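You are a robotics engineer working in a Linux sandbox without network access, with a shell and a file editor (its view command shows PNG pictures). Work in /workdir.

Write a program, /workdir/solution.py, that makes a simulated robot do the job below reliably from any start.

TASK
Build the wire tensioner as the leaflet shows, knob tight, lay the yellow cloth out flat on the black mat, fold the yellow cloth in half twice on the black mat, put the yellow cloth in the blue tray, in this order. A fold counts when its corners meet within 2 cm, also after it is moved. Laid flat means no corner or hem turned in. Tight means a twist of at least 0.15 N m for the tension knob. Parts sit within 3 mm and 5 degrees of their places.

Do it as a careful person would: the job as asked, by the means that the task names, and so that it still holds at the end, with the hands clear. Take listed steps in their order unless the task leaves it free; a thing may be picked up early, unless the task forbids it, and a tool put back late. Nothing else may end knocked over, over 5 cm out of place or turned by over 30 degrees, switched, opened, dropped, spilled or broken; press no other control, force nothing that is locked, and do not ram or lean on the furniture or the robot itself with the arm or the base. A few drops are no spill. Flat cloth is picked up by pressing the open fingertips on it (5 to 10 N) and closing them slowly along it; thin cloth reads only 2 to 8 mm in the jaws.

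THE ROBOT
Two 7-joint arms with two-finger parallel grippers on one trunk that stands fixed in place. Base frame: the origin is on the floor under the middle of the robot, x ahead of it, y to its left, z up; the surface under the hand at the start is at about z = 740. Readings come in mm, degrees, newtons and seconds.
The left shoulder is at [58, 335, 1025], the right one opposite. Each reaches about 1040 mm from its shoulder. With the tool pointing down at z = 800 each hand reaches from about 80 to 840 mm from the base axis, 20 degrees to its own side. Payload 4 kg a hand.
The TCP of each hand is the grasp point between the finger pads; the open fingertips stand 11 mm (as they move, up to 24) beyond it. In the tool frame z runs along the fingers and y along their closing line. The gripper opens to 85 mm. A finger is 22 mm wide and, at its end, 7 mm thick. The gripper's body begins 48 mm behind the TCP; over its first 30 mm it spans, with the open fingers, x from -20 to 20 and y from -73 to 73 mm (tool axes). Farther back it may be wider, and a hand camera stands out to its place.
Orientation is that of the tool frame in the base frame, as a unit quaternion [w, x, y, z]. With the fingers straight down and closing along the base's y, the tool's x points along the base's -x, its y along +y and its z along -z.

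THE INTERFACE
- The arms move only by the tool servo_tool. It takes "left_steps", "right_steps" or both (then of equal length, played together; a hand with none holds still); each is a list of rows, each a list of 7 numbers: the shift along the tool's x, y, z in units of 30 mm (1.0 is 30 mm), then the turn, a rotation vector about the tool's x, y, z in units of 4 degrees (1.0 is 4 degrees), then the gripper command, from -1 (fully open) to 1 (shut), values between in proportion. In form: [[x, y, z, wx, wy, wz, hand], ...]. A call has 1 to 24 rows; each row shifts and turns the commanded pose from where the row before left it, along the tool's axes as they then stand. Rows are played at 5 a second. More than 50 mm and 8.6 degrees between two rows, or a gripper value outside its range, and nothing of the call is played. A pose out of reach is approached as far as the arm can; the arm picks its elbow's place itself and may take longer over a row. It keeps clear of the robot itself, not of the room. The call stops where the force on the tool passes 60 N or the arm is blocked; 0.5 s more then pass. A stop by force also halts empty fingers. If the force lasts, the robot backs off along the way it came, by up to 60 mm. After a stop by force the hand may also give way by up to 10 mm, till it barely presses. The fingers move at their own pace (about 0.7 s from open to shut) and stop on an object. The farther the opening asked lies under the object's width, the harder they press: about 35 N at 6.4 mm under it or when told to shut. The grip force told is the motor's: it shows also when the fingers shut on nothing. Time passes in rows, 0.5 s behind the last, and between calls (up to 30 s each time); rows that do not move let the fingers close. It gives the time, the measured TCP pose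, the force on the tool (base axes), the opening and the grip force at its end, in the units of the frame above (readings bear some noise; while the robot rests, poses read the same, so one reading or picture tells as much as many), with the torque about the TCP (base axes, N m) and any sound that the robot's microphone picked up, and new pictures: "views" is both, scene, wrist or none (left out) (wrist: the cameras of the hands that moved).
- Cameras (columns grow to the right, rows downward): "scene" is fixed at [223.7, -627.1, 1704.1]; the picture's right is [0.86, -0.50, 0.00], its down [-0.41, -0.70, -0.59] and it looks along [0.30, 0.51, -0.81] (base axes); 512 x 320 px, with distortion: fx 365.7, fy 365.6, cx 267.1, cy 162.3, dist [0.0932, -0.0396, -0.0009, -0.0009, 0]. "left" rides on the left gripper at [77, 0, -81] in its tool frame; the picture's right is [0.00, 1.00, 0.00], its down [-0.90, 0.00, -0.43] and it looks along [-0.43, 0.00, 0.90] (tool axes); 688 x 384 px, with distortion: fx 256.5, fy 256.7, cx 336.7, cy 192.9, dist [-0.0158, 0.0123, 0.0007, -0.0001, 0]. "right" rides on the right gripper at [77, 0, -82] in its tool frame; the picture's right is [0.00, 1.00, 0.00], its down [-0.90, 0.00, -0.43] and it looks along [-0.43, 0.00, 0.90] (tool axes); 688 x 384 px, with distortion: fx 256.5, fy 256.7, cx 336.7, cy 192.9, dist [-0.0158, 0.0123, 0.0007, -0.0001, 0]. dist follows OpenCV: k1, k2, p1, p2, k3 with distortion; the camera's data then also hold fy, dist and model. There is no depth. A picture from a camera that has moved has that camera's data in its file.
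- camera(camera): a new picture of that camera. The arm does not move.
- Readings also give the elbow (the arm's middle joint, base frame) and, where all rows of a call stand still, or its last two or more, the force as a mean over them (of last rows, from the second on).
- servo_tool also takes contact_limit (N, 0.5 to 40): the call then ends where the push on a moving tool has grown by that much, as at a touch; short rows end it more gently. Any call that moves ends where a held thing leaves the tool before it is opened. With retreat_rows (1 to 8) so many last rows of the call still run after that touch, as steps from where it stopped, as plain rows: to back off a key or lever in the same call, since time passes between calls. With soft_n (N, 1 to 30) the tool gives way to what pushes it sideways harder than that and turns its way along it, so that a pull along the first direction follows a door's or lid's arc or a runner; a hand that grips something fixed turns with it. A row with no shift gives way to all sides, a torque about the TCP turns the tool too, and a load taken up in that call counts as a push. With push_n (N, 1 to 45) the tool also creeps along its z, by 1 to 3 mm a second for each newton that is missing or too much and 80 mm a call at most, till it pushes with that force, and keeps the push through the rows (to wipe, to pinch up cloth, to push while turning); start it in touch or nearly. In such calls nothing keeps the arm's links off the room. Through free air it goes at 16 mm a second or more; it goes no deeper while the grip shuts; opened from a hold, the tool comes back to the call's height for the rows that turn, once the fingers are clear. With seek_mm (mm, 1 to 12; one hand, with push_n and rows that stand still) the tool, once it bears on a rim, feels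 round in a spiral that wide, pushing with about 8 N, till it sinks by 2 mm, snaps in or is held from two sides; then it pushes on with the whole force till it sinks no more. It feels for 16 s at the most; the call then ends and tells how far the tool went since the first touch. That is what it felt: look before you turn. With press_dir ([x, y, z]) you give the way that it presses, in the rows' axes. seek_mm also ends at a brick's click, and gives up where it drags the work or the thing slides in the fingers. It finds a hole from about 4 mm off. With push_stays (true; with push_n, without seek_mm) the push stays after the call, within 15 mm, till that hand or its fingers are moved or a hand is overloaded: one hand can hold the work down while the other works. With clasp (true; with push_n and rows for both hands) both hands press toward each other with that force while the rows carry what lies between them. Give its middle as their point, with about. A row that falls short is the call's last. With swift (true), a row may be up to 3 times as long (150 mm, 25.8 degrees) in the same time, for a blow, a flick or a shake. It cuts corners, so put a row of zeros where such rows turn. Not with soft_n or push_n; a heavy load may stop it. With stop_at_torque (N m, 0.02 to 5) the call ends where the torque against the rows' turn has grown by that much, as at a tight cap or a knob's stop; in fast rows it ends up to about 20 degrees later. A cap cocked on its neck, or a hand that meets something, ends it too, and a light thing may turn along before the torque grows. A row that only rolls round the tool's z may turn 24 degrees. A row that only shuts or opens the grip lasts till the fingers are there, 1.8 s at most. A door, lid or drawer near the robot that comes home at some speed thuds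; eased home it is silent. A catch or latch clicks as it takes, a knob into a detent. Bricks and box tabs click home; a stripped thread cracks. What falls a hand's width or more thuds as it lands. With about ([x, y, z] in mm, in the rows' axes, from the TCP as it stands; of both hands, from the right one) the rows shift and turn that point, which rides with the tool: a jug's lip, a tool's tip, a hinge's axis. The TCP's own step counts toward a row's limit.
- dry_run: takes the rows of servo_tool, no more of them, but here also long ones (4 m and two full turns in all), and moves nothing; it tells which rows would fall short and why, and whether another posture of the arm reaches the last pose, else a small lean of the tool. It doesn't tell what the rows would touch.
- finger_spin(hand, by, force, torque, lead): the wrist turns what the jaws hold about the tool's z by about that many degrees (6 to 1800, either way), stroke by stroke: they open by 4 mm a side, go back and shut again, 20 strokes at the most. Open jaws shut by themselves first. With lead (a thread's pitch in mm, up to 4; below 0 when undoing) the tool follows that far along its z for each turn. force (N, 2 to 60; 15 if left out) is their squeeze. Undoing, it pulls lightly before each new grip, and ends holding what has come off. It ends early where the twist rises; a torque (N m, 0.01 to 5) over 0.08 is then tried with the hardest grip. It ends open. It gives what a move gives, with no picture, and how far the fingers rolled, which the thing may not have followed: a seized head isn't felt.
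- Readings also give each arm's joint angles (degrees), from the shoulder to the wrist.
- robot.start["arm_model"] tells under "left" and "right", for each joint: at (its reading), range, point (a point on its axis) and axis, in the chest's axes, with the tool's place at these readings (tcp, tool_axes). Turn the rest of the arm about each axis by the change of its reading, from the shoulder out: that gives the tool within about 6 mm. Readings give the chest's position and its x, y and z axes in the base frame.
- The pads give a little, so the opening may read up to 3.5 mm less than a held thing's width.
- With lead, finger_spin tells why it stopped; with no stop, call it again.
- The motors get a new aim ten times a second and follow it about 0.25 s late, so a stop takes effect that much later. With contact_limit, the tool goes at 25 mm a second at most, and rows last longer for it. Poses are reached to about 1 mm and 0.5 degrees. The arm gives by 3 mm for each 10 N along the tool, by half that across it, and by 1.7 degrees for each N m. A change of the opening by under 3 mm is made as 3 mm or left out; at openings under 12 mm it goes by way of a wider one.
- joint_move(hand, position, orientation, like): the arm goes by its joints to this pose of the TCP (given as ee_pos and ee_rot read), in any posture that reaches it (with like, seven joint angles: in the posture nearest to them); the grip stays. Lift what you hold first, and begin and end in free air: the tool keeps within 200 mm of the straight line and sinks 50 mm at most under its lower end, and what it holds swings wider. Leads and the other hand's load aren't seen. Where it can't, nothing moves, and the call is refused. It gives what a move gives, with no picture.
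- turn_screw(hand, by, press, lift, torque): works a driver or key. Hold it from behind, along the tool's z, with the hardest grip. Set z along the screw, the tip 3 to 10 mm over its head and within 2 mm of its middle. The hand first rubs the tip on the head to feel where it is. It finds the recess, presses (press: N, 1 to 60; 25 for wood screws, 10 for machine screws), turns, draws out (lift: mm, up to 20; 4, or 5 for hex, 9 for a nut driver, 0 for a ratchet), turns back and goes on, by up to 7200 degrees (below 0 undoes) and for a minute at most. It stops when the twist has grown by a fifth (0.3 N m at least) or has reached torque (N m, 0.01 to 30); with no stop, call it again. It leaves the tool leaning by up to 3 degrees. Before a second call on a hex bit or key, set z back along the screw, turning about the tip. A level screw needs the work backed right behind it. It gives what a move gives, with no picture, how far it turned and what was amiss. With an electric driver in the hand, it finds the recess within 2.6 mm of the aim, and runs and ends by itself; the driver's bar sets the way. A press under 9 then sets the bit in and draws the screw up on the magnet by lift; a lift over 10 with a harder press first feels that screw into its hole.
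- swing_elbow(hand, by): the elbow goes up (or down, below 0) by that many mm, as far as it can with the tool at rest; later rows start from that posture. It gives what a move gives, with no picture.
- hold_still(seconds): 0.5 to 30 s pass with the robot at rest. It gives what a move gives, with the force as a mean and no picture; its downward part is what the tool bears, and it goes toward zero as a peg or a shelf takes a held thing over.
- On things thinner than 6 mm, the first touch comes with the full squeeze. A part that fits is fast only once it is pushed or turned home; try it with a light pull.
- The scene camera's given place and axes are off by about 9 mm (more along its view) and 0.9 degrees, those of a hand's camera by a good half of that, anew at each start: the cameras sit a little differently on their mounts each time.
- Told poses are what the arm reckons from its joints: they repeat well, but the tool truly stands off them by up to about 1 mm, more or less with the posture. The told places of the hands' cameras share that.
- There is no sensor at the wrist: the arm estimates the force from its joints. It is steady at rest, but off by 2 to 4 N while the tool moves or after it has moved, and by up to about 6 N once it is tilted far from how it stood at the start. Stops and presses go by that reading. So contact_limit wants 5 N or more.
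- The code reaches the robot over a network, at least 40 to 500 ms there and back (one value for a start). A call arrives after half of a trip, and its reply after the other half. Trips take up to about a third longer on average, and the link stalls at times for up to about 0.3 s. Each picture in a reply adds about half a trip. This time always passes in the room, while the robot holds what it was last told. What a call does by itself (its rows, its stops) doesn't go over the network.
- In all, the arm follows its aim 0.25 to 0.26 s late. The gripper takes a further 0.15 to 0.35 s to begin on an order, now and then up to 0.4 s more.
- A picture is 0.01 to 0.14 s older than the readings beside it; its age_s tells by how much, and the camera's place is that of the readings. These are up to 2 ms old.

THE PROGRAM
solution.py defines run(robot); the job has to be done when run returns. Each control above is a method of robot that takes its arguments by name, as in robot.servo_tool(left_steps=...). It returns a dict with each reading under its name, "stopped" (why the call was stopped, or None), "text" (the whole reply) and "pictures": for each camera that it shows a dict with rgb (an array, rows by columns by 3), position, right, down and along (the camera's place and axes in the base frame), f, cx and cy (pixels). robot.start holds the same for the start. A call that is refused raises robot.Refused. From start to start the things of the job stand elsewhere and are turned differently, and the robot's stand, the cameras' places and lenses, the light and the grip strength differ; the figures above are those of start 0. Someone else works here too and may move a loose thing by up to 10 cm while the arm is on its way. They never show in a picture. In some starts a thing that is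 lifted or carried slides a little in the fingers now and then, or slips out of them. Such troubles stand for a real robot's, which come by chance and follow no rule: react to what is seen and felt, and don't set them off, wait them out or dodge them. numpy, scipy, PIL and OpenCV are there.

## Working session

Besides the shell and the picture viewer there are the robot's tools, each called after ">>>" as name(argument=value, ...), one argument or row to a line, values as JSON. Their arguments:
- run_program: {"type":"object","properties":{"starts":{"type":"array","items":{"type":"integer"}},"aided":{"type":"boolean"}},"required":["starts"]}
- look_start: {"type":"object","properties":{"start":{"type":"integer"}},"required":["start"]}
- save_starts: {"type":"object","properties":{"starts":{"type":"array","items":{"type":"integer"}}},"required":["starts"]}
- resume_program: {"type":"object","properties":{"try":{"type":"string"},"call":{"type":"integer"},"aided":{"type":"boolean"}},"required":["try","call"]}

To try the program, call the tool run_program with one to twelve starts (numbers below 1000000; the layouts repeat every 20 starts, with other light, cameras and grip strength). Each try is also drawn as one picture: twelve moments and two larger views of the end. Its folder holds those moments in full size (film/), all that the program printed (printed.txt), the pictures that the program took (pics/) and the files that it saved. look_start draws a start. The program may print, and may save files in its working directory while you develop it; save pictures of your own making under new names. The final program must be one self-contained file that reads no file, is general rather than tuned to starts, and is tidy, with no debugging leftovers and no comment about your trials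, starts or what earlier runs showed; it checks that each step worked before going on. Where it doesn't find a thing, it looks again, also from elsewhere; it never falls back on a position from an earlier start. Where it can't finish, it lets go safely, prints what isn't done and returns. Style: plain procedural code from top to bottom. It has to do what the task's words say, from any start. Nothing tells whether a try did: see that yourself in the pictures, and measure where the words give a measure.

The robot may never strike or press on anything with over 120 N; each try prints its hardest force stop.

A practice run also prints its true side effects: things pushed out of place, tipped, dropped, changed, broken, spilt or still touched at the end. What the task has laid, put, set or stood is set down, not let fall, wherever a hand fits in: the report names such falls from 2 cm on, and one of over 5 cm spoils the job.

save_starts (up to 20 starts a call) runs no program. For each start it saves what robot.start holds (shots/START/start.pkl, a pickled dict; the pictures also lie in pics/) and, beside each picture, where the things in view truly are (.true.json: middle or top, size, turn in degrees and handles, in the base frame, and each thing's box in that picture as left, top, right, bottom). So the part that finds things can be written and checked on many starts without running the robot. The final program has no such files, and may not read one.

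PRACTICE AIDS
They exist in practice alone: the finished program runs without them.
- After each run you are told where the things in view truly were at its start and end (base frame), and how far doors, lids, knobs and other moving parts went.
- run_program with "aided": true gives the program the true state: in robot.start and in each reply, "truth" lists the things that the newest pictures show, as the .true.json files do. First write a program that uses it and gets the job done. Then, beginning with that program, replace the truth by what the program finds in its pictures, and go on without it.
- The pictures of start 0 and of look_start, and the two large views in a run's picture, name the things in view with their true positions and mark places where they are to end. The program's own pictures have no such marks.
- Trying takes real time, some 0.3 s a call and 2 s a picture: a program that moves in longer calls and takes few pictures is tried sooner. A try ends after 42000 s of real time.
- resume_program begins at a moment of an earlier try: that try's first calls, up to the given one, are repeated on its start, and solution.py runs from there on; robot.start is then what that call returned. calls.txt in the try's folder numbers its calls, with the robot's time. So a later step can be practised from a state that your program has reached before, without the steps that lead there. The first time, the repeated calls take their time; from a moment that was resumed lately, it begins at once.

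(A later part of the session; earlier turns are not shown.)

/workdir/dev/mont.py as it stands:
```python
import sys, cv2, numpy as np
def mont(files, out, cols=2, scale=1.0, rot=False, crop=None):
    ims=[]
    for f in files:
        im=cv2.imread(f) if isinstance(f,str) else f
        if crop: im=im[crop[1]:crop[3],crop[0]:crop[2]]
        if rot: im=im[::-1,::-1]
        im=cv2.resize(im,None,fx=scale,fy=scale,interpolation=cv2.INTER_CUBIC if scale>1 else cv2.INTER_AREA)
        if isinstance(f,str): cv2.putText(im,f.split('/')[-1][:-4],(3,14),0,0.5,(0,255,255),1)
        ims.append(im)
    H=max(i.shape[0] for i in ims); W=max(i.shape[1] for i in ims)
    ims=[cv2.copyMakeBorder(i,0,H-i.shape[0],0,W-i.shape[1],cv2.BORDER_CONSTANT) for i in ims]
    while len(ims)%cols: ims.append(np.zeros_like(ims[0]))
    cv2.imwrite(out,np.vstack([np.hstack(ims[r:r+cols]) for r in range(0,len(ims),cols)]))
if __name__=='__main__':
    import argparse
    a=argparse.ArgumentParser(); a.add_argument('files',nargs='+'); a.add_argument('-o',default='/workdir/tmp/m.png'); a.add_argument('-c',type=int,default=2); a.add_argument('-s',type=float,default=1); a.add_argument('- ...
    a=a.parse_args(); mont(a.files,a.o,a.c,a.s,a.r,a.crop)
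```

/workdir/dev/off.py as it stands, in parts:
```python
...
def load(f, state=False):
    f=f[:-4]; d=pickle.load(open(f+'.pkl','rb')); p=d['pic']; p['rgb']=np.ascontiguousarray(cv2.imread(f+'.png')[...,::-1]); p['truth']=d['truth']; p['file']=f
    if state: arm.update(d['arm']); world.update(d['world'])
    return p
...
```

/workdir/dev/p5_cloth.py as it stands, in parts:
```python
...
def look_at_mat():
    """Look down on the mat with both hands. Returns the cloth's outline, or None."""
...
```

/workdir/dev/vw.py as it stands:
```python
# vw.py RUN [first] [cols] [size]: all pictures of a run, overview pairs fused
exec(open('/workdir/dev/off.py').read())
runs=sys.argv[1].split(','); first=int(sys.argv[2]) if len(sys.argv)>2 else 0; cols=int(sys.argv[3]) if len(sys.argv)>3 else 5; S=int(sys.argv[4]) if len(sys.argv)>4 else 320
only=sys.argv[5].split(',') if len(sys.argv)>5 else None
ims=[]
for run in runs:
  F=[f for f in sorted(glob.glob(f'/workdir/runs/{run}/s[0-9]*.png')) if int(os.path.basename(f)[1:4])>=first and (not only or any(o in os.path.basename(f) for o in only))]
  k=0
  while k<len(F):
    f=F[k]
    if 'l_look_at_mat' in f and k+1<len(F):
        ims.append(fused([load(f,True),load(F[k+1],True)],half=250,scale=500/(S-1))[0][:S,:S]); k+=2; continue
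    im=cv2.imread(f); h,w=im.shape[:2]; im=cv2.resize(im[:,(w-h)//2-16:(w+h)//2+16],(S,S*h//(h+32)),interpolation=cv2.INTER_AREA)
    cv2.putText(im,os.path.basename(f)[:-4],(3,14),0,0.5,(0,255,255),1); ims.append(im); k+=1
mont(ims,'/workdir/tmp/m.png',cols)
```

View /workdir/tmp/m.png

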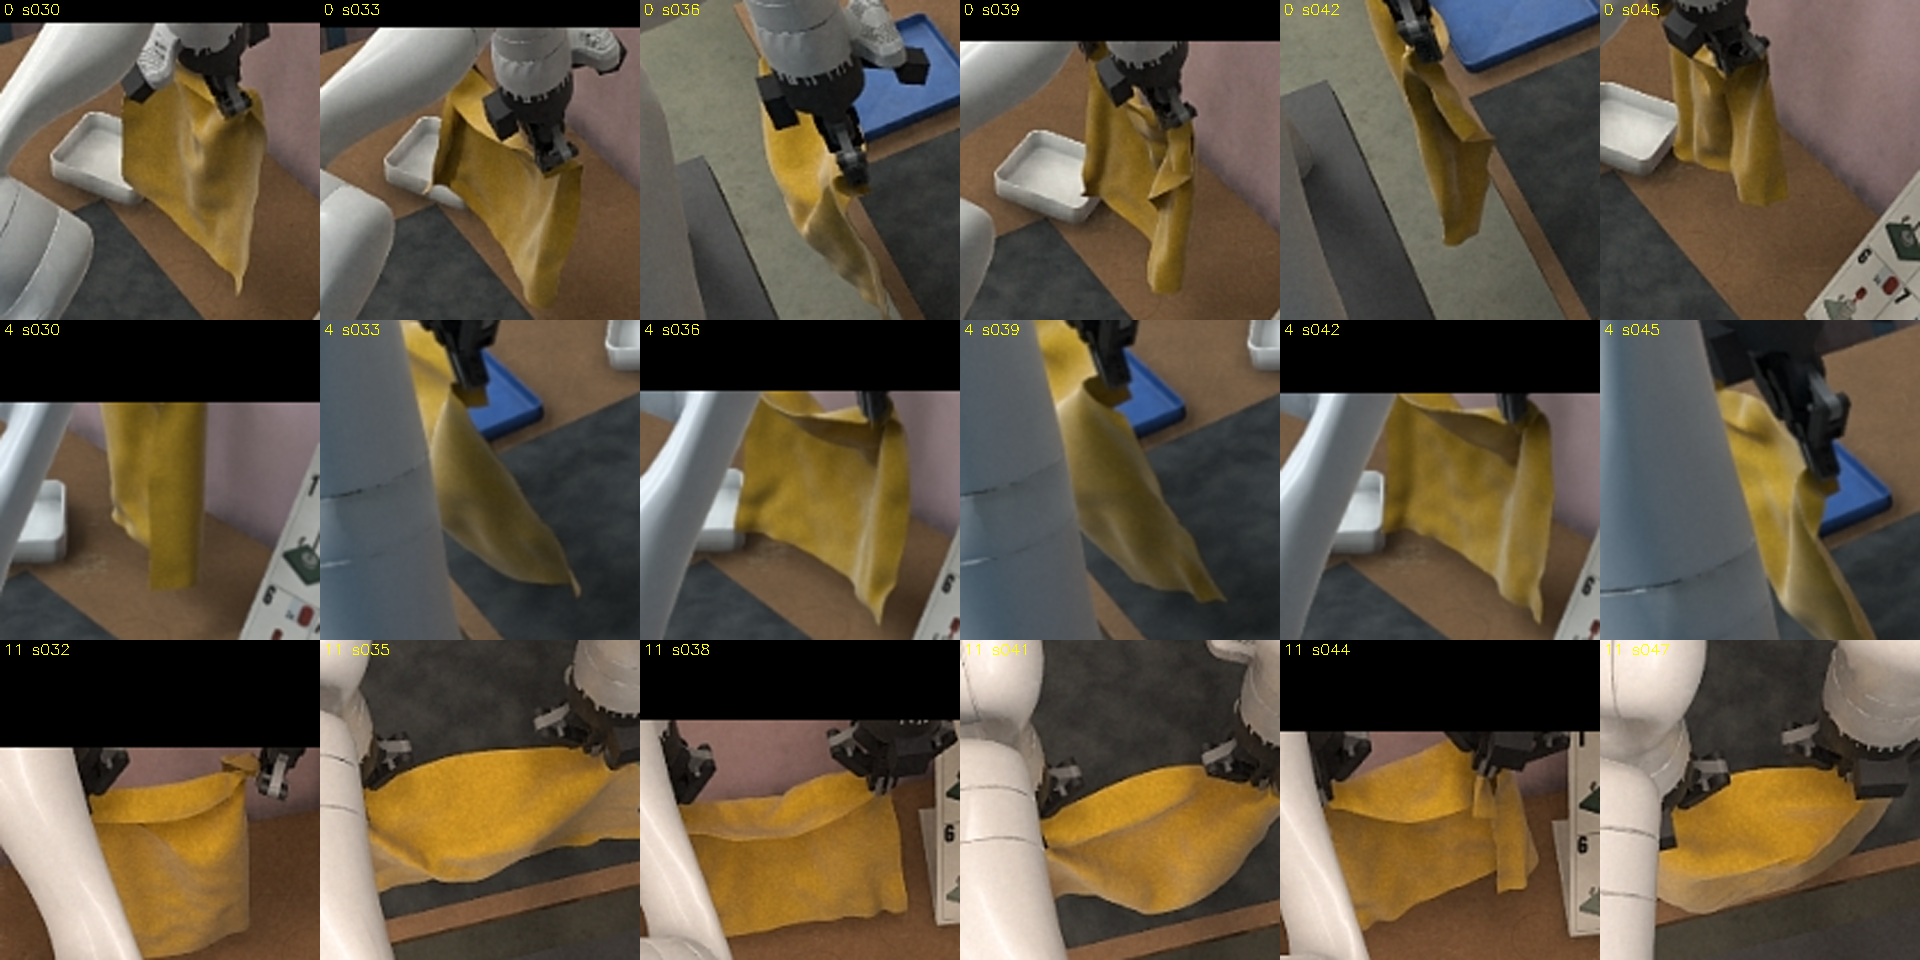

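```bash
cd /workdir/dev; python3 vw.py 025_start6 57 7 280 >/dev/null; cp ../tmp/m.png ../tmp/m1.png; python3 vw.py 025_start9 32 7 280; python3 -c "
import cv2,numpy as np
a,b=cv2.imread('/workdir/tmp/m1.png'),cv2.imread('/workdir/tmp/m.png'); cv2.imwrite('/workdir/tmp/m.png',np.vstack([a,b]))"
```

```text
(no output)
```

View /workdir/tmp/m.png

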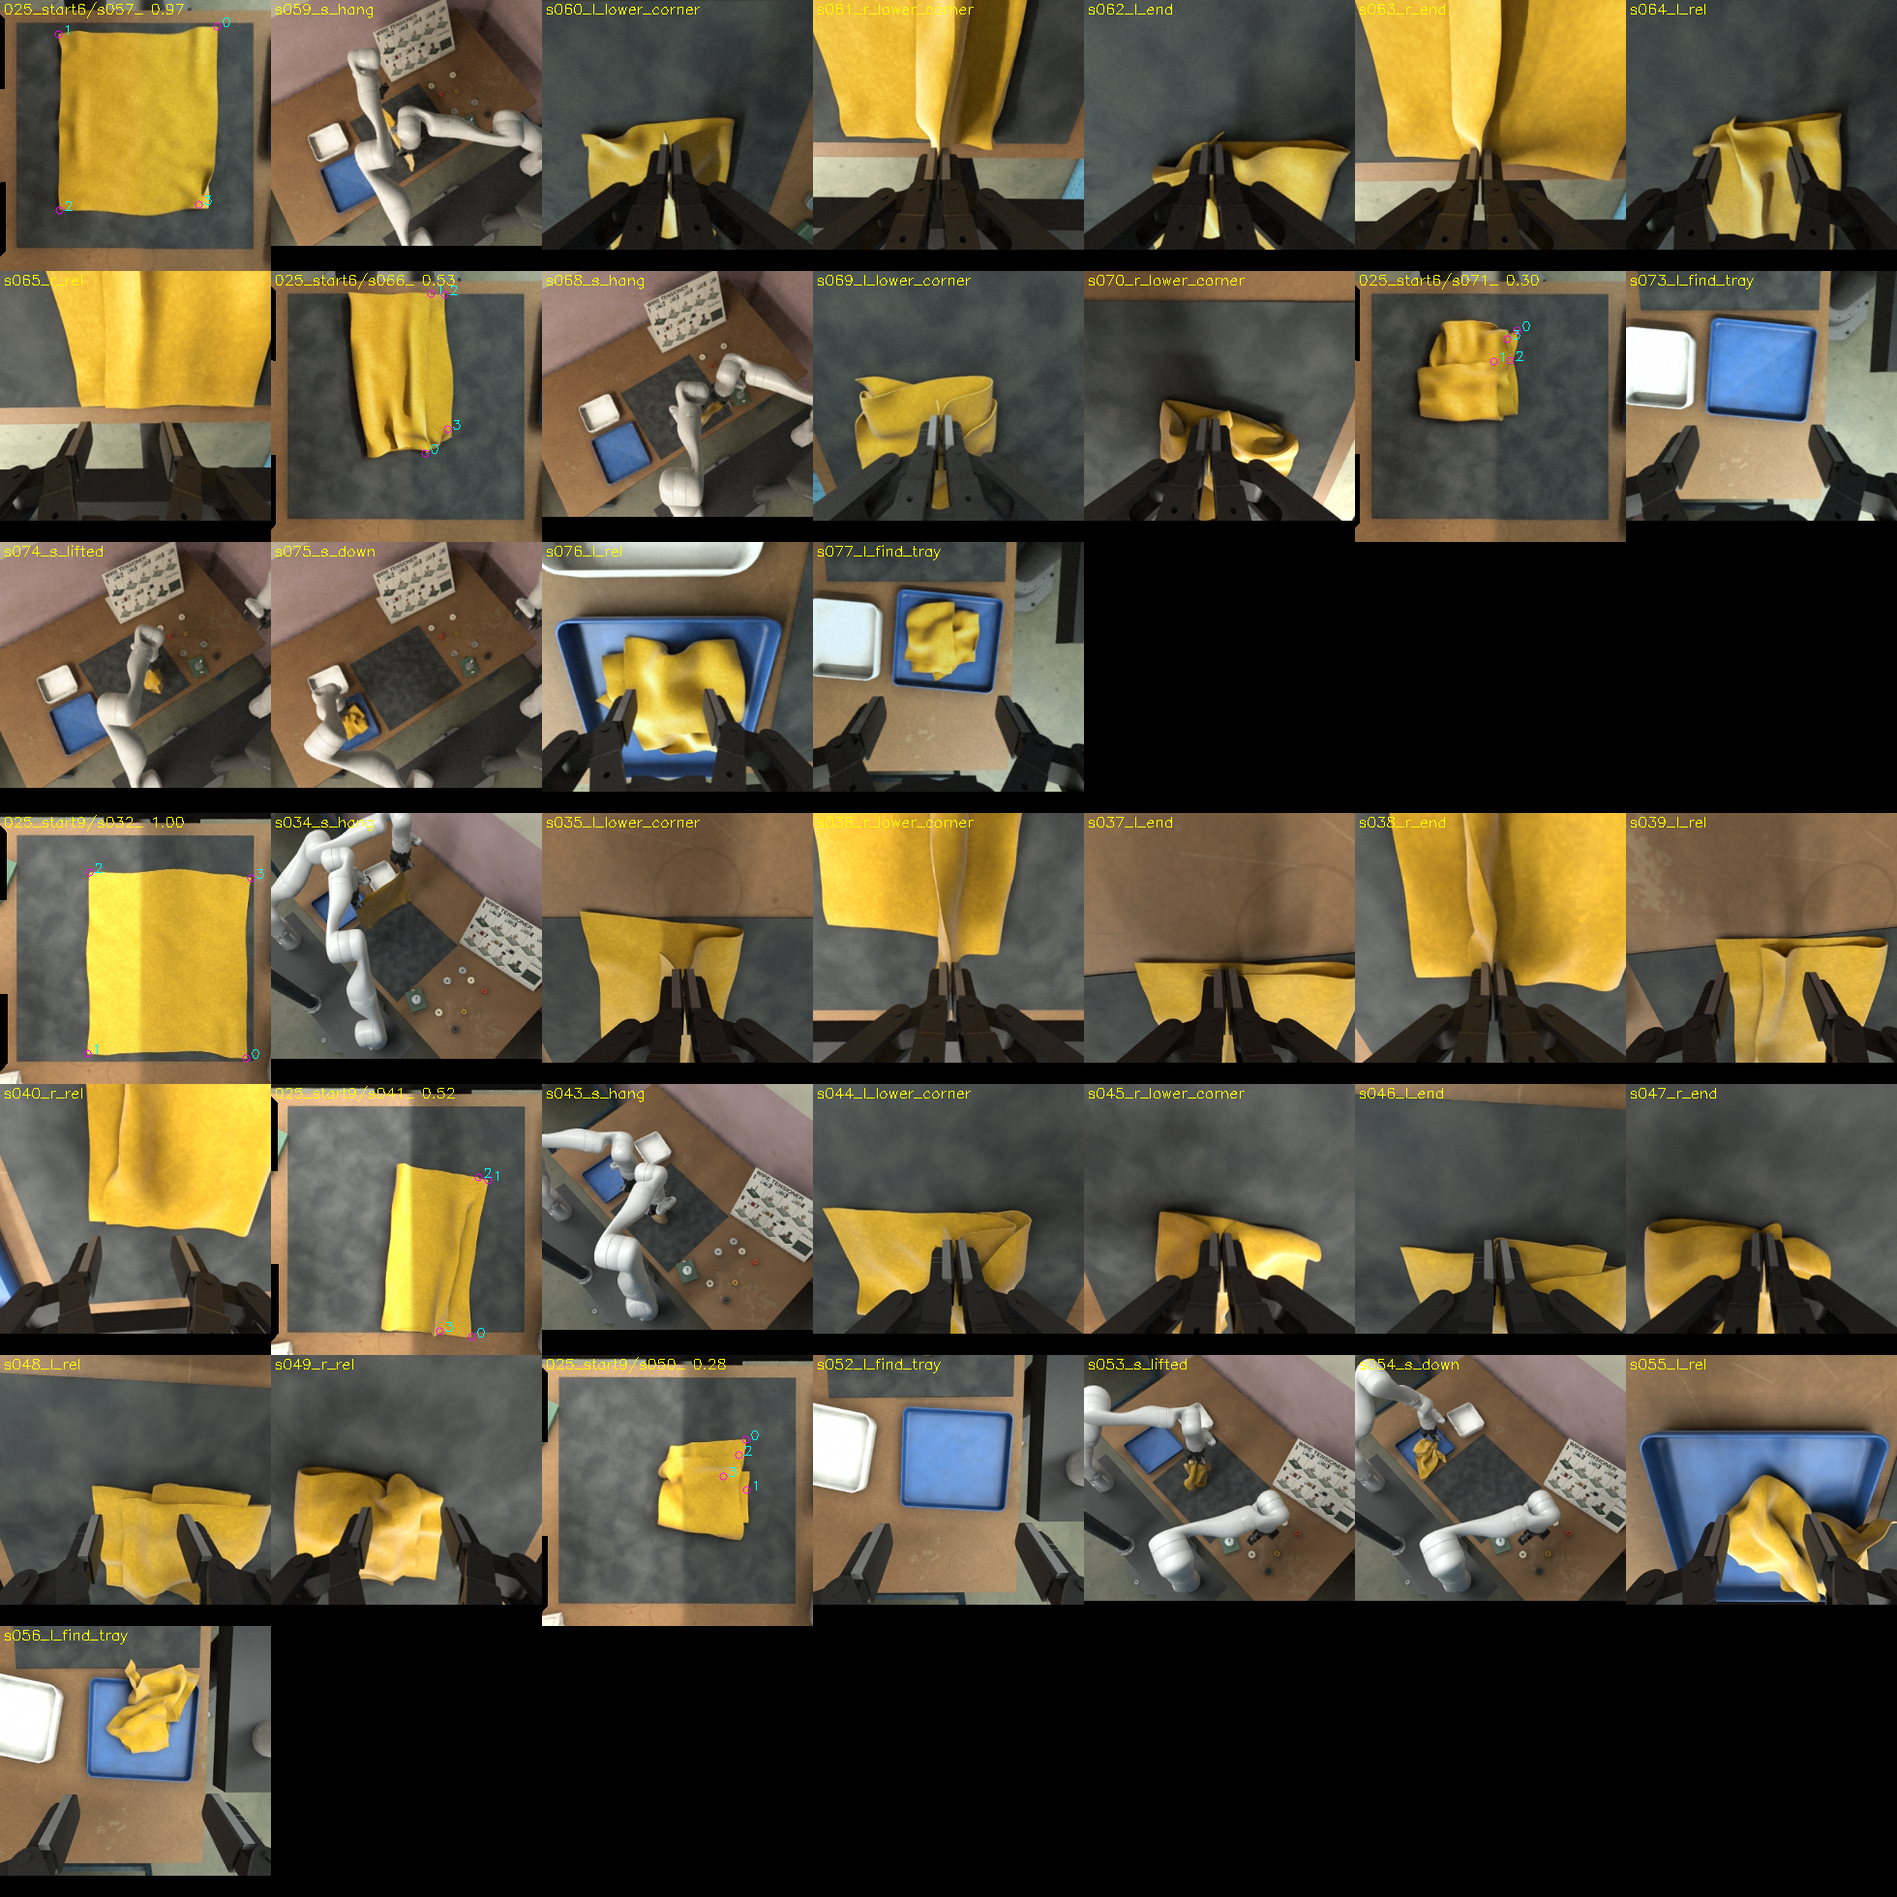

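```bash
cd /workdir/dev; python3 - <<'EOF'
exec(open('/workdir/dev/off.py').read())
C=[]
for f in glob.glob('/workdir/runs/02[45]_start*/s*look_at_mat.pkl'):
    t=pickle.load(open(f,'rb'))['truth'].get('yellow cloth')
    if t: C.append(t[0]['own_corners'])
print(t)
C=np.array(C)
for i,j in ((0,1),(1,2),(2,3),(3,0),(0,2),(1,3)): print(i,j,np.sort(np.linalg.norm(C[:,i]-C[:,j],axis=1))[::-1][:24:2].round())
ims=[]
for f,box in (('025_start9/s035_l_lower_corner',(200,130,500,300)),('025_start9/s037_l_end',(230,170,530,340)),('025_start9/s039_l_rel',(230,150,530,320)),('025_start6/s064_l_rel',(200,130,500,300)),('023_start5/s009_l_rel',(230,150,530,320)),('025_start6/s069_l_lower_corner',(200,130,500,300))):
    im=cv2.imread('/workdir/runs/'+f+'.png')[box[1]:box[3],box[0]:box[2]]; ims.append(cv2.resize(im,None,fx=2.2,fy=2.2,interpolation=cv2.INTER_CUBIC))
mont(ims,'/workdir/tmp/m.png',3)
EOF
```

```text
[{'name': 'yellow cloth', 'centre': [448.0, 133.0, 746.0], 'corners': [[629.0, 9.0, 745.0], [598.0, 229.0, 743.0], [300.0, 265.0, 747.0], [308.0, -17.0, 745.0]], 'top_z': 765.0, 'own_corners': [[328.0, 264.0, 743.0], [310.0, 0.0, 743.0], [629.0, 9.0, 745.0], [529.0, 217.0, 743.0]], 'lies_open': 0.85}]
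0 1 [301. 300. 299. 299. 298. 297. 296. 296. 295. 295. 295. 294.]
1 2 [340. 339. 338. 336. 336. 335. 335. 334. 334. 334. 333. 332.]
2 3 [302. 301. 299. 299. 299. 298. 296. 296. 296. 295. 295. 295.]
3 0 [339. 338. 337. 336. 335. 335. 334. 334. 333. 333. 333. 333.]
0 2 [457. 456. 456. 456. 456. 455. 455. 454. 454. 454. 454. 453.]
1 3 [444. 442. 441. 439. 439. 434. 434. 433. 433. 432. 432. 430.]
```

View /workdir/tmp/m.png

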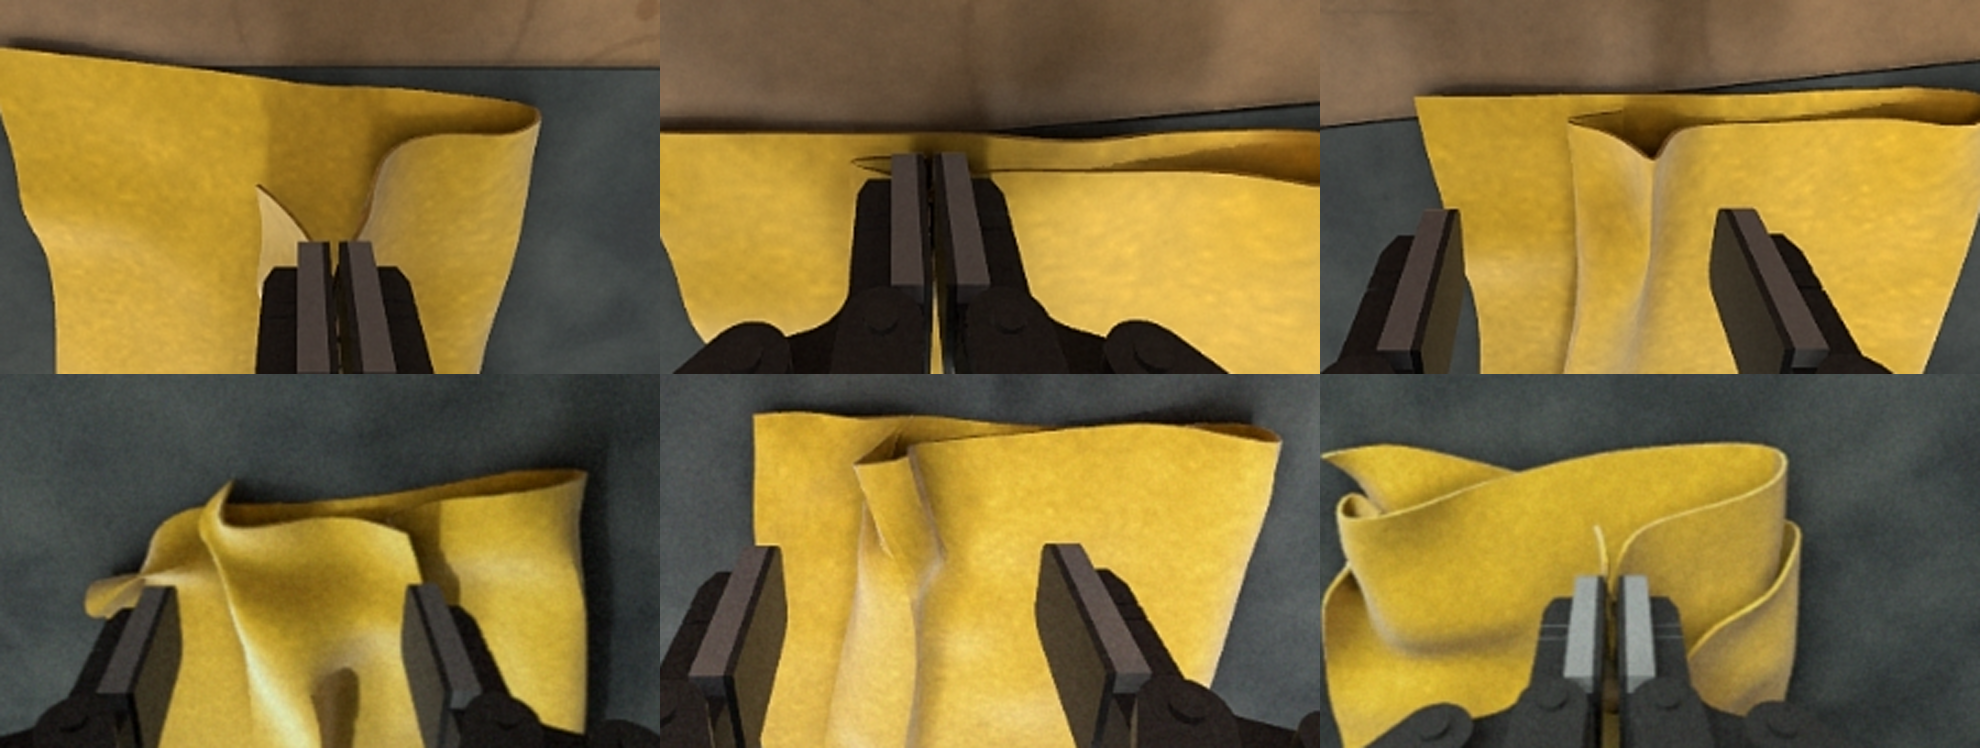

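```bash
cd /workdir/dev; ls; wc -l p*.py; cat p1_core.py
```

```text
c1.py
c2.py
c3.py
c4.py
c5.py
c6.py
c7.py
c8.py
c9.py
cl.py
dbg.py
e1.py
e2.py
e3.py
e4.py
e5.py
e6.py
e7.py
e8.py
e9.py
last.sh
lg.sh
lib0.py
mk.sh
mont.py
off.py
p1_core.py
p2_survey.py
p3_parts.py
p4_tensioner.py
p5_cloth.py
p6_handling.py
p7_fold.py
rep.py
st.py
state.py
t_cloth.py
t_parts.py
vw.py
zc.py
  364 p1_core.py
  156 p2_survey.py
  147 p3_parts.py
  363 p4_tensioner.py
  108 p5_cloth.py
  328 p6_handling.py
  145 p7_fold.py
 1611 total
"""Build the wire tensioner, lay the cloth out flat, fold it twice and put it in the tray.

Lengths are in mm, angles in degrees and forces in newtons, all in the base frame.
A pose is [x, y, z, yaw, lean about x, lean about y]; all angles zero is fingers straight down.
"""
import cv2
import numpy as np
from scipy import ndimage
from scipy.optimize import least_squares
from scipy.spatial.transform import Rotation

HANDS = ("left", "right")
SIDE = {"left": 1, "right": -1}
DOWN = np.diag([-1.0, 1.0, -1.0])
CAMERA_OFFSET = 77.0
SHOULDER = {hand: np.array([58.0, 335.0 * SIDE[hand], 1025.0]) for hand in HANDS}
WRIST_BEHIND_TCP, WRIST_REACH = 338.0, 738.0

bot = None
arm = {hand: {"pose": np.zeros(6), "grip": -1.0, "mount": np.zeros(6)} for hand in HANDS}
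world = {"table": 740.0, "mat_z": 742.0, "wood": np.array([130.0, 90.0, 55.0]), "parts": [], "foot": None,
         "rims": np.zeros((0, 2)), "last held": []}


class Trouble(Exception):
    """A step that could not be done."""


# ---------------------------------------------------------------- geometry

def unit(v):
    v = np.asarray(v, float)
    return v / max(np.linalg.norm(v), 1e-9)


def heading(angle):
    return np.array([np.cos(np.radians(angle)), np.sin(np.radians(angle))])


def bearing(v):
    return float(np.degrees(np.arctan2(v[1], v[0])))


def wrap(angle, period=360.0):
    return (angle + period / 2) % period - period / 2


def distance(a, b):
    return float(np.linalg.norm(np.asarray(a, float)[:2] - np.asarray(b, float)[:2]))


def pose_at(xy, z, yaw, lean=(0.0, 0.0)):
    return np.array([xy[0], xy[1], z, yaw, lean[0], lean[1]], float)


def lean_toward(direction, angle):
    """The lean that swings the fingertips toward a level direction."""
    d = unit(direction[:2])
    return angle * np.array([d[1], -d[0]])


def axes_of(pose):
    lean = Rotation.from_rotvec([pose[4], pose[5], 0.0], degrees=True)
    return (lean * Rotation.from_euler("z", pose[3], degrees=True)).as_matrix() @ DOWN


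def pose_from(position, axes, near_yaw):
    lean = lean_toward(axes[:, 2], np.degrees(np.arccos(np.clip(-axes[2, 2], -1, 1))))
    upright = Rotation.from_rotvec([*-lean, 0.0], degrees=True).as_matrix() @ axes
    return pose_at(position, position[2], near_yaw + wrap(bearing(-upright[:, 0]) - near_yaw), lean)


def tip_reach(gap):
    """How far the fingertips stand beyond the TCP at this opening."""
    return float(np.interp(gap, [0, 17, 25, 34, 42, 55, 68, 85], [24.3, 24.5, 24.2, 23.3, 22.5, 20.1, 17, 11]))


def grip_for(gap):
    return float(np.clip(1 - gap / 42.5, -1, 1))


def middle_yaw(hand, xy):
    """The yaw in the middle of the wrist's range at this place."""
    return bearing(xy[:2] - SHOULDER[hand][:2]) + 165 * SIDE[hand]


def wrist_yaws(hand, xy, yaw, period=180.0):
    """The yaws, a period apart, that the wrist reaches at this place; the nearest to its present one first."""
    middle = middle_yaw(hand, xy)
    options = np.arange(middle - 150 + (yaw - middle + 150) % period, middle + 150, period)
    return sorted(options, key=lambda option: abs(option - arm[hand]["pose"][3]))


def reaches(hand, pose):
    return np.linalg.norm(pose[:3] - WRIST_BEHIND_TCP * axes_of(pose)[:, 2] - SHOULDER[hand]) < WRIST_REACH


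def tip_pose(hand, xy, height, yaw, level=False):
    """The pose that holds the shut fingertips this high over the mat, pointing down or as little outward as the reach asks.

    If level, the tool leans only about its closing line, so that both fingertips stay equally high."""
    outward = xy[:2] - SHOULDER[hand][:2]
    if level:
        outward = heading(yaw) * np.copysign(1, heading(yaw) @ outward)
    for angle in range(0, 26 if level else 56, 2):
        pose = pose_at(xy, world["mat_z"] + height + 11 * np.sin(np.radians(angle)), yaw, lean_toward(outward, angle))
        pose[:3] -= tip_reach(0) * axes_of(pose)[:, 2]
        if reaches(hand, pose):
            break
    return pose


# ---------------------------------------------------------------- motion

def note(reply):
    """Keep the readings of a reply."""
    for hand in HANDS:
        if hand + "_ee_pos" in reply:
            state, position = arm[hand], reply[hand + "_ee_pos"]
            state["joints"] = np.array(reply[hand + "_joint angles"], float)
            wound = middle_yaw(hand, position) - SIDE[hand] * state["joints"][6]
            w, x, y, z = reply[hand + "_ee_rot"]
            state["pose"] = pose_from(position, Rotation.from_quat([x, y, z, w]).as_matrix(), wound)
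            state["gap"] = reply[hand + "_finger_gap"]
            state["squeeze"] = reply[hand + "_gripper_force"]
            state["force"] = np.array(reply.get(hand + "_mean force", reply[hand + "_force"]), float)
            state["torque"] = np.array(reply[hand + "_ft_torque"], float)
    return reply


def row_between(a, b, grip):
    axes = axes_of(a)
    turn = Rotation.from_matrix(axes.T @ axes_of(b)).as_rotvec(degrees=True)
    return [float(v) for v in (*(axes.T @ (b[:3] - a[:3]) / 30), *(turn / 4), grip)]


def plan(paths, step):
    """Cut the hands' paths (equally many poses each) into equally many short steps."""
    tracks = {hand: [arm[hand]["pose"]] for hand in paths}
    for goals in zip(*paths.values()):
        moves = [np.asarray(goal, float) - tracks[hand][-1] for hand, goal in zip(paths, goals)]
        count = max(max(np.linalg.norm(m[:3]) / step, (abs(m[3]) + np.hypot(m[4], m[5])) / 8.3) for m in moves)
        count = max(1, int(np.ceil(count)))
        for hand, m in zip(paths, moves):
            start = tracks[hand][-1]
            tracks[hand] += [start + m * (k + 1) / count for k in range(count)]
    return tracks


def follow(paths, step=40.0, **options):
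    """Move the hands along their paths together. Returns why the motion stopped, or None."""
    tracks = plan(paths, step)
    count = len(next(iter(tracks.values()))) - 1
    for first in range(0, count, 24):
        last = min(first + 24, count)
        steps = {}
        for hand, track in tracks.items():
            steps[hand + "_steps"] = [row_between(track[k], track[k + 1], arm[hand]["grip"]) for k in range(first, last)]
        reply = note(bot.servo_tool(**steps, **options))
        if reply["stopped"]:
            return reply["stopped"]
    return None


def miss(hand, pose):
    """How far the hand is from a pose, a degree counted as a millimetre."""
    return float(np.linalg.norm(arm[hand]["pose"] - pose))


def move(paths, step=40.0, within=4.0):
    """Move the hands through free air and make sure that they arrive. Returns whether they did."""
    ends = {hand: path[-1:] for hand, path in paths.items()}
    stopped = follow(paths, step)
    for _ in range(3):
        if stopped or all(miss(hand, ends[hand][0]) <= within for hand in paths):
            break
        stopped = follow(ends, step)
    return all(miss(hand, ends[hand][0]) <= max(within, 2.0) for hand in paths)


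def go(hand, *path, **options):
    return move({hand: path}, **options)


def lower(hand, pose, step, limit):
    """Move toward a pose till the hand bears on something, going on after stops that were no touch. Returns whether it does."""
    for _ in range(4):
        before = arm[hand]["pose"].copy()
        if not follow({hand: [pose]}, step, contact_limit=limit):
            return False
        if miss(hand, before) < 2.5 or miss(hand, pose) < 5:
            break
    return True


def at_height(hand, z):
    pose = arm[hand]["pose"].copy()
    pose[2] = z
    return pose


def travel(hand, pose, height, **options):
    """Rise to at least this height, cross over and come down to the pose."""
    path = [at_height(hand, height)] if arm[hand]["pose"][2] < height - 3 else []
    if pose[2] < height:
        path.append(pose_at(pose, height, pose[3], pose[4:]))
    return go(hand, *path, pose, **options)


def cross_over(poses, height, **options):
    """The same for several hands at once."""
    paths = {}
    for hand, pose in poses.items():
        paths[hand] = [at_height(hand, max(height, arm[hand]["pose"][2])), pose_at(pose, max(height, pose[2]), pose[3], pose[4:]), pose]
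    return move(paths, **options)


def set_jaws(gaps, rows=1, **options):
    """Bring the jaws to these openings, evenly over so many rows."""
    steps = {}
    for hand, gap in gaps.items():
        grips = np.linspace(arm[hand]["grip"], grip_for(gap), rows + 1)[1:]
        steps[hand + "_steps"] = [[0.0] * 6 + [float(g)] for g in grips]
        arm[hand]["grip"] = grip_for(gap)
    return note(bot.servo_tool(**steps, **options))


def hold(hand, rows, **options):
    """Rows that stand still, for the options that press or feel."""
    return note(bot.servo_tool(**{hand + "_steps": [[0.0] * 6 + [arm[hand]["grip"]]] * rows}, **options))


def roll(hand, angle, step, **options):
    """Turn the hand about its own axis, clockwise as seen from behind it. Returns why it stopped, or None."""
    count = int(np.ceil(abs(angle) / step))
    rows = [[0.0] * 5 + [float(angle / count / 4), arm[hand]["grip"]]] * count
    return note(bot.servo_tool(**{hand + "_steps": rows}, **options))["stopped"]


def rest(seconds=0.5):
    return note(bot.hold_still(seconds=seconds))


def park_pose(hand):
    return pose_at([380, 430 * SIDE[hand]], 1060, 90 * SIDE[hand])


def reset_posture(hand):
    """Bring the arm by its joints to its parking pose, elbow up and wrist well inside its range."""
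    pose = park_pose(hand)
    x, y, z, w = Rotation.from_matrix(axes_of(pose)).as_quat()
    note(bot.joint_move(hand=hand, position=[float(v) for v in pose[:3]], orientation=[w, x, y, z],
                        like=[-35, 12, -25, 98, 5, 72, 85]))


def park(hand):
    travel(hand, park_pose(hand), 960, step=48, within=15)


def feel_surface(hand, xy):
    """The height of the bare surface here, by a touch with the shut fingers."""
    yaw = arm[hand]["pose"][3]
    arm[hand]["grip"] = 1.0
    travel(hand, pose_at(xy, world["table"] + 45, yaw), 900)
    if not follow({hand: [pose_at(xy, world["table"] + 5, yaw)]}, 2.5, contact_limit=7):
        raise Trouble("no surface under the hand")
    return arm[hand]["pose"][2] - tip_reach(0)


# ---------------------------------------------------------------- cameras

def shoot(hand):
    """A picture from a hand's camera, with the pose and opening that the hand had."""
    picture = dict(bot.camera(camera=hand)["pictures"][hand], hand=hand, gap=arm[hand]["gap"])
    offset, turn = arm[hand]["camera"]
    axes = np.column_stack([picture["right"], picture["down"], picture["along"]]) @ turn.T
    picture["pose"] = pose_from(picture["position"] - axes @ offset, axes, arm[hand]["pose"][3])
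    return picture


def note_cameras(reply):
    """Keep where each camera is meant to sit in its tool's frame."""
    for hand in HANDS:
        picture, pose = reply["pictures"][hand], arm[hand]["pose"]
        seen_axes = np.column_stack([picture["right"], picture["down"], picture["along"]])
        arm[hand]["camera"] = (axes_of(pose).T @ (picture["position"] - pose[:3]), axes_of(pose).T @ seen_axes)


def camera_frame(picture, mount=None):
    """The camera's place and its axes (as columns), corrected for how it sits on its mount."""
    mount = arm[picture["hand"]]["mount"] if mount is None else mount
    axes = np.column_stack([picture["right"], picture["down"], picture["along"]])
    return picture["position"] + axes @ mount[:3], axes @ Rotation.from_rotvec(mount[3:], degrees=True).as_matrix()


def project(picture, points, mount=None):
    place, axes = camera_frame(picture, mount)
    seen = (np.asarray(points, float) - place) @ axes
    depth = np.maximum(seen[..., 2], 1.0)
    x, y = np.clip(seen[..., 0] / depth, -2, 2), np.clip(seen[..., 1] / depth, -2, 2)
    k1, k2, p1, p2, k3 = picture["dist"]
    r2 = x * x + y * y
    scale = 1 + r2 * (k1 + r2 * (k2 + r2 * k3))
    u = x * scale + 2 * p1 * x * y + p2 * (r2 + 2 * x * x)
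    v = y * scale + p1 * (r2 + 2 * y * y) + 2 * p2 * x * y
    return np.stack([picture["f"] * u + picture["cx"], picture["fy"] * v + picture["cy"]], -1)


def rays(picture, pixels, mount=None):
    """The camera's place and the directions in which it sees these pixels."""
    place, axes = camera_frame(picture, mount)
    lens = np.array([[picture["f"], 0, picture["cx"]], [0, picture["fy"], picture["cy"]], [0, 0, 1]])
    flat = cv2.undistortPoints(np.asarray(pixels, float).reshape(-1, 1, 2), lens, np.asarray(picture["dist"], float))
    return place, np.column_stack([flat.reshape(-1, 2), np.ones(len(flat))]) @ axes.T


def on_level(picture, pixels, z, mount=None):
    place, directions = rays(picture, pixels, mount)
    return place + directions * ((z - place[2]) / directions[:, 2])[:, None]


def with_z(points, z):
    points = np.asarray(points, float)
    return np.concatenate([points[..., :2], np.full(points.shape[:-1] + (1,), float(z))], -1)


def sample(image, pixels):
    pixels = np.asarray(pixels, np.float32)
    grid = pixels.reshape(-1, pixels.shape[-2], 2)
    values = cv2.remap(image, grid[..., 0], grid[..., 1], cv2.INTER_LINEAR)
    return values.reshape(pixels.shape[:-1] + image.shape[2:])


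def clear_of_fingers(picture):
    """1 where the hand's own fingers do not hide the picture."""
    height, width = picture["rgb"].shape[:2]
    mask = np.ones((height, width), np.float32)
    half = picture["gap"] / 2
    for side in (-1, 1):
        outline = [(half * 1.85 - 24, 196 + half * 0.6), (half * 2.15 + 42, 196 + half * 0.6),
                   (half * 3.3 + 70, 255 + half * 1.1), (half * 3.0 + 240, 345 + half * 0.4),
                   (half * 3.0 + 240, height), (half * 1.85 - 24, height)]
        cv2.fillPoly(mask, [np.int32([(picture["cx"] + side * u, v) for u, v in outline])], 0)
    mask[-32:, 200:-200] = 0
    mask[[0, -1]] = 0
    mask[:, [0, -1]] = 0
    return mask


def top_view(picture, centre, half, z, scale=1.0):
    """The level z seen from straight above: rows run along x, columns along y, scale mm apart.

    Returns the colours, where they are valid, and the place of the first pixel."""
    offsets = np.arange(-half, half + scale / 2, scale)
    grid = np.stack(np.meshgrid(centre[0] + offsets, centre[1] + offsets, indexing="ij"), -1)
    pixels = project(picture, with_z(grid, z))
    return sample(picture["rgb"].astype(np.float32), pixels), sample(clear_of_fingers(picture), pixels) > 0.99, grid[0, 0]


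def viewing_pose(xy, height, yaw, back=0.0):
    """The pose that holds the camera this high straight over a place, the tool tipped back by so much."""
    pose = pose_at(xy, height, yaw, lean_toward(heading(yaw), -back))
    pose[:3] -= axes_of(pose) @ [CAMERA_OFFSET, 0, -81]
    return pose
```

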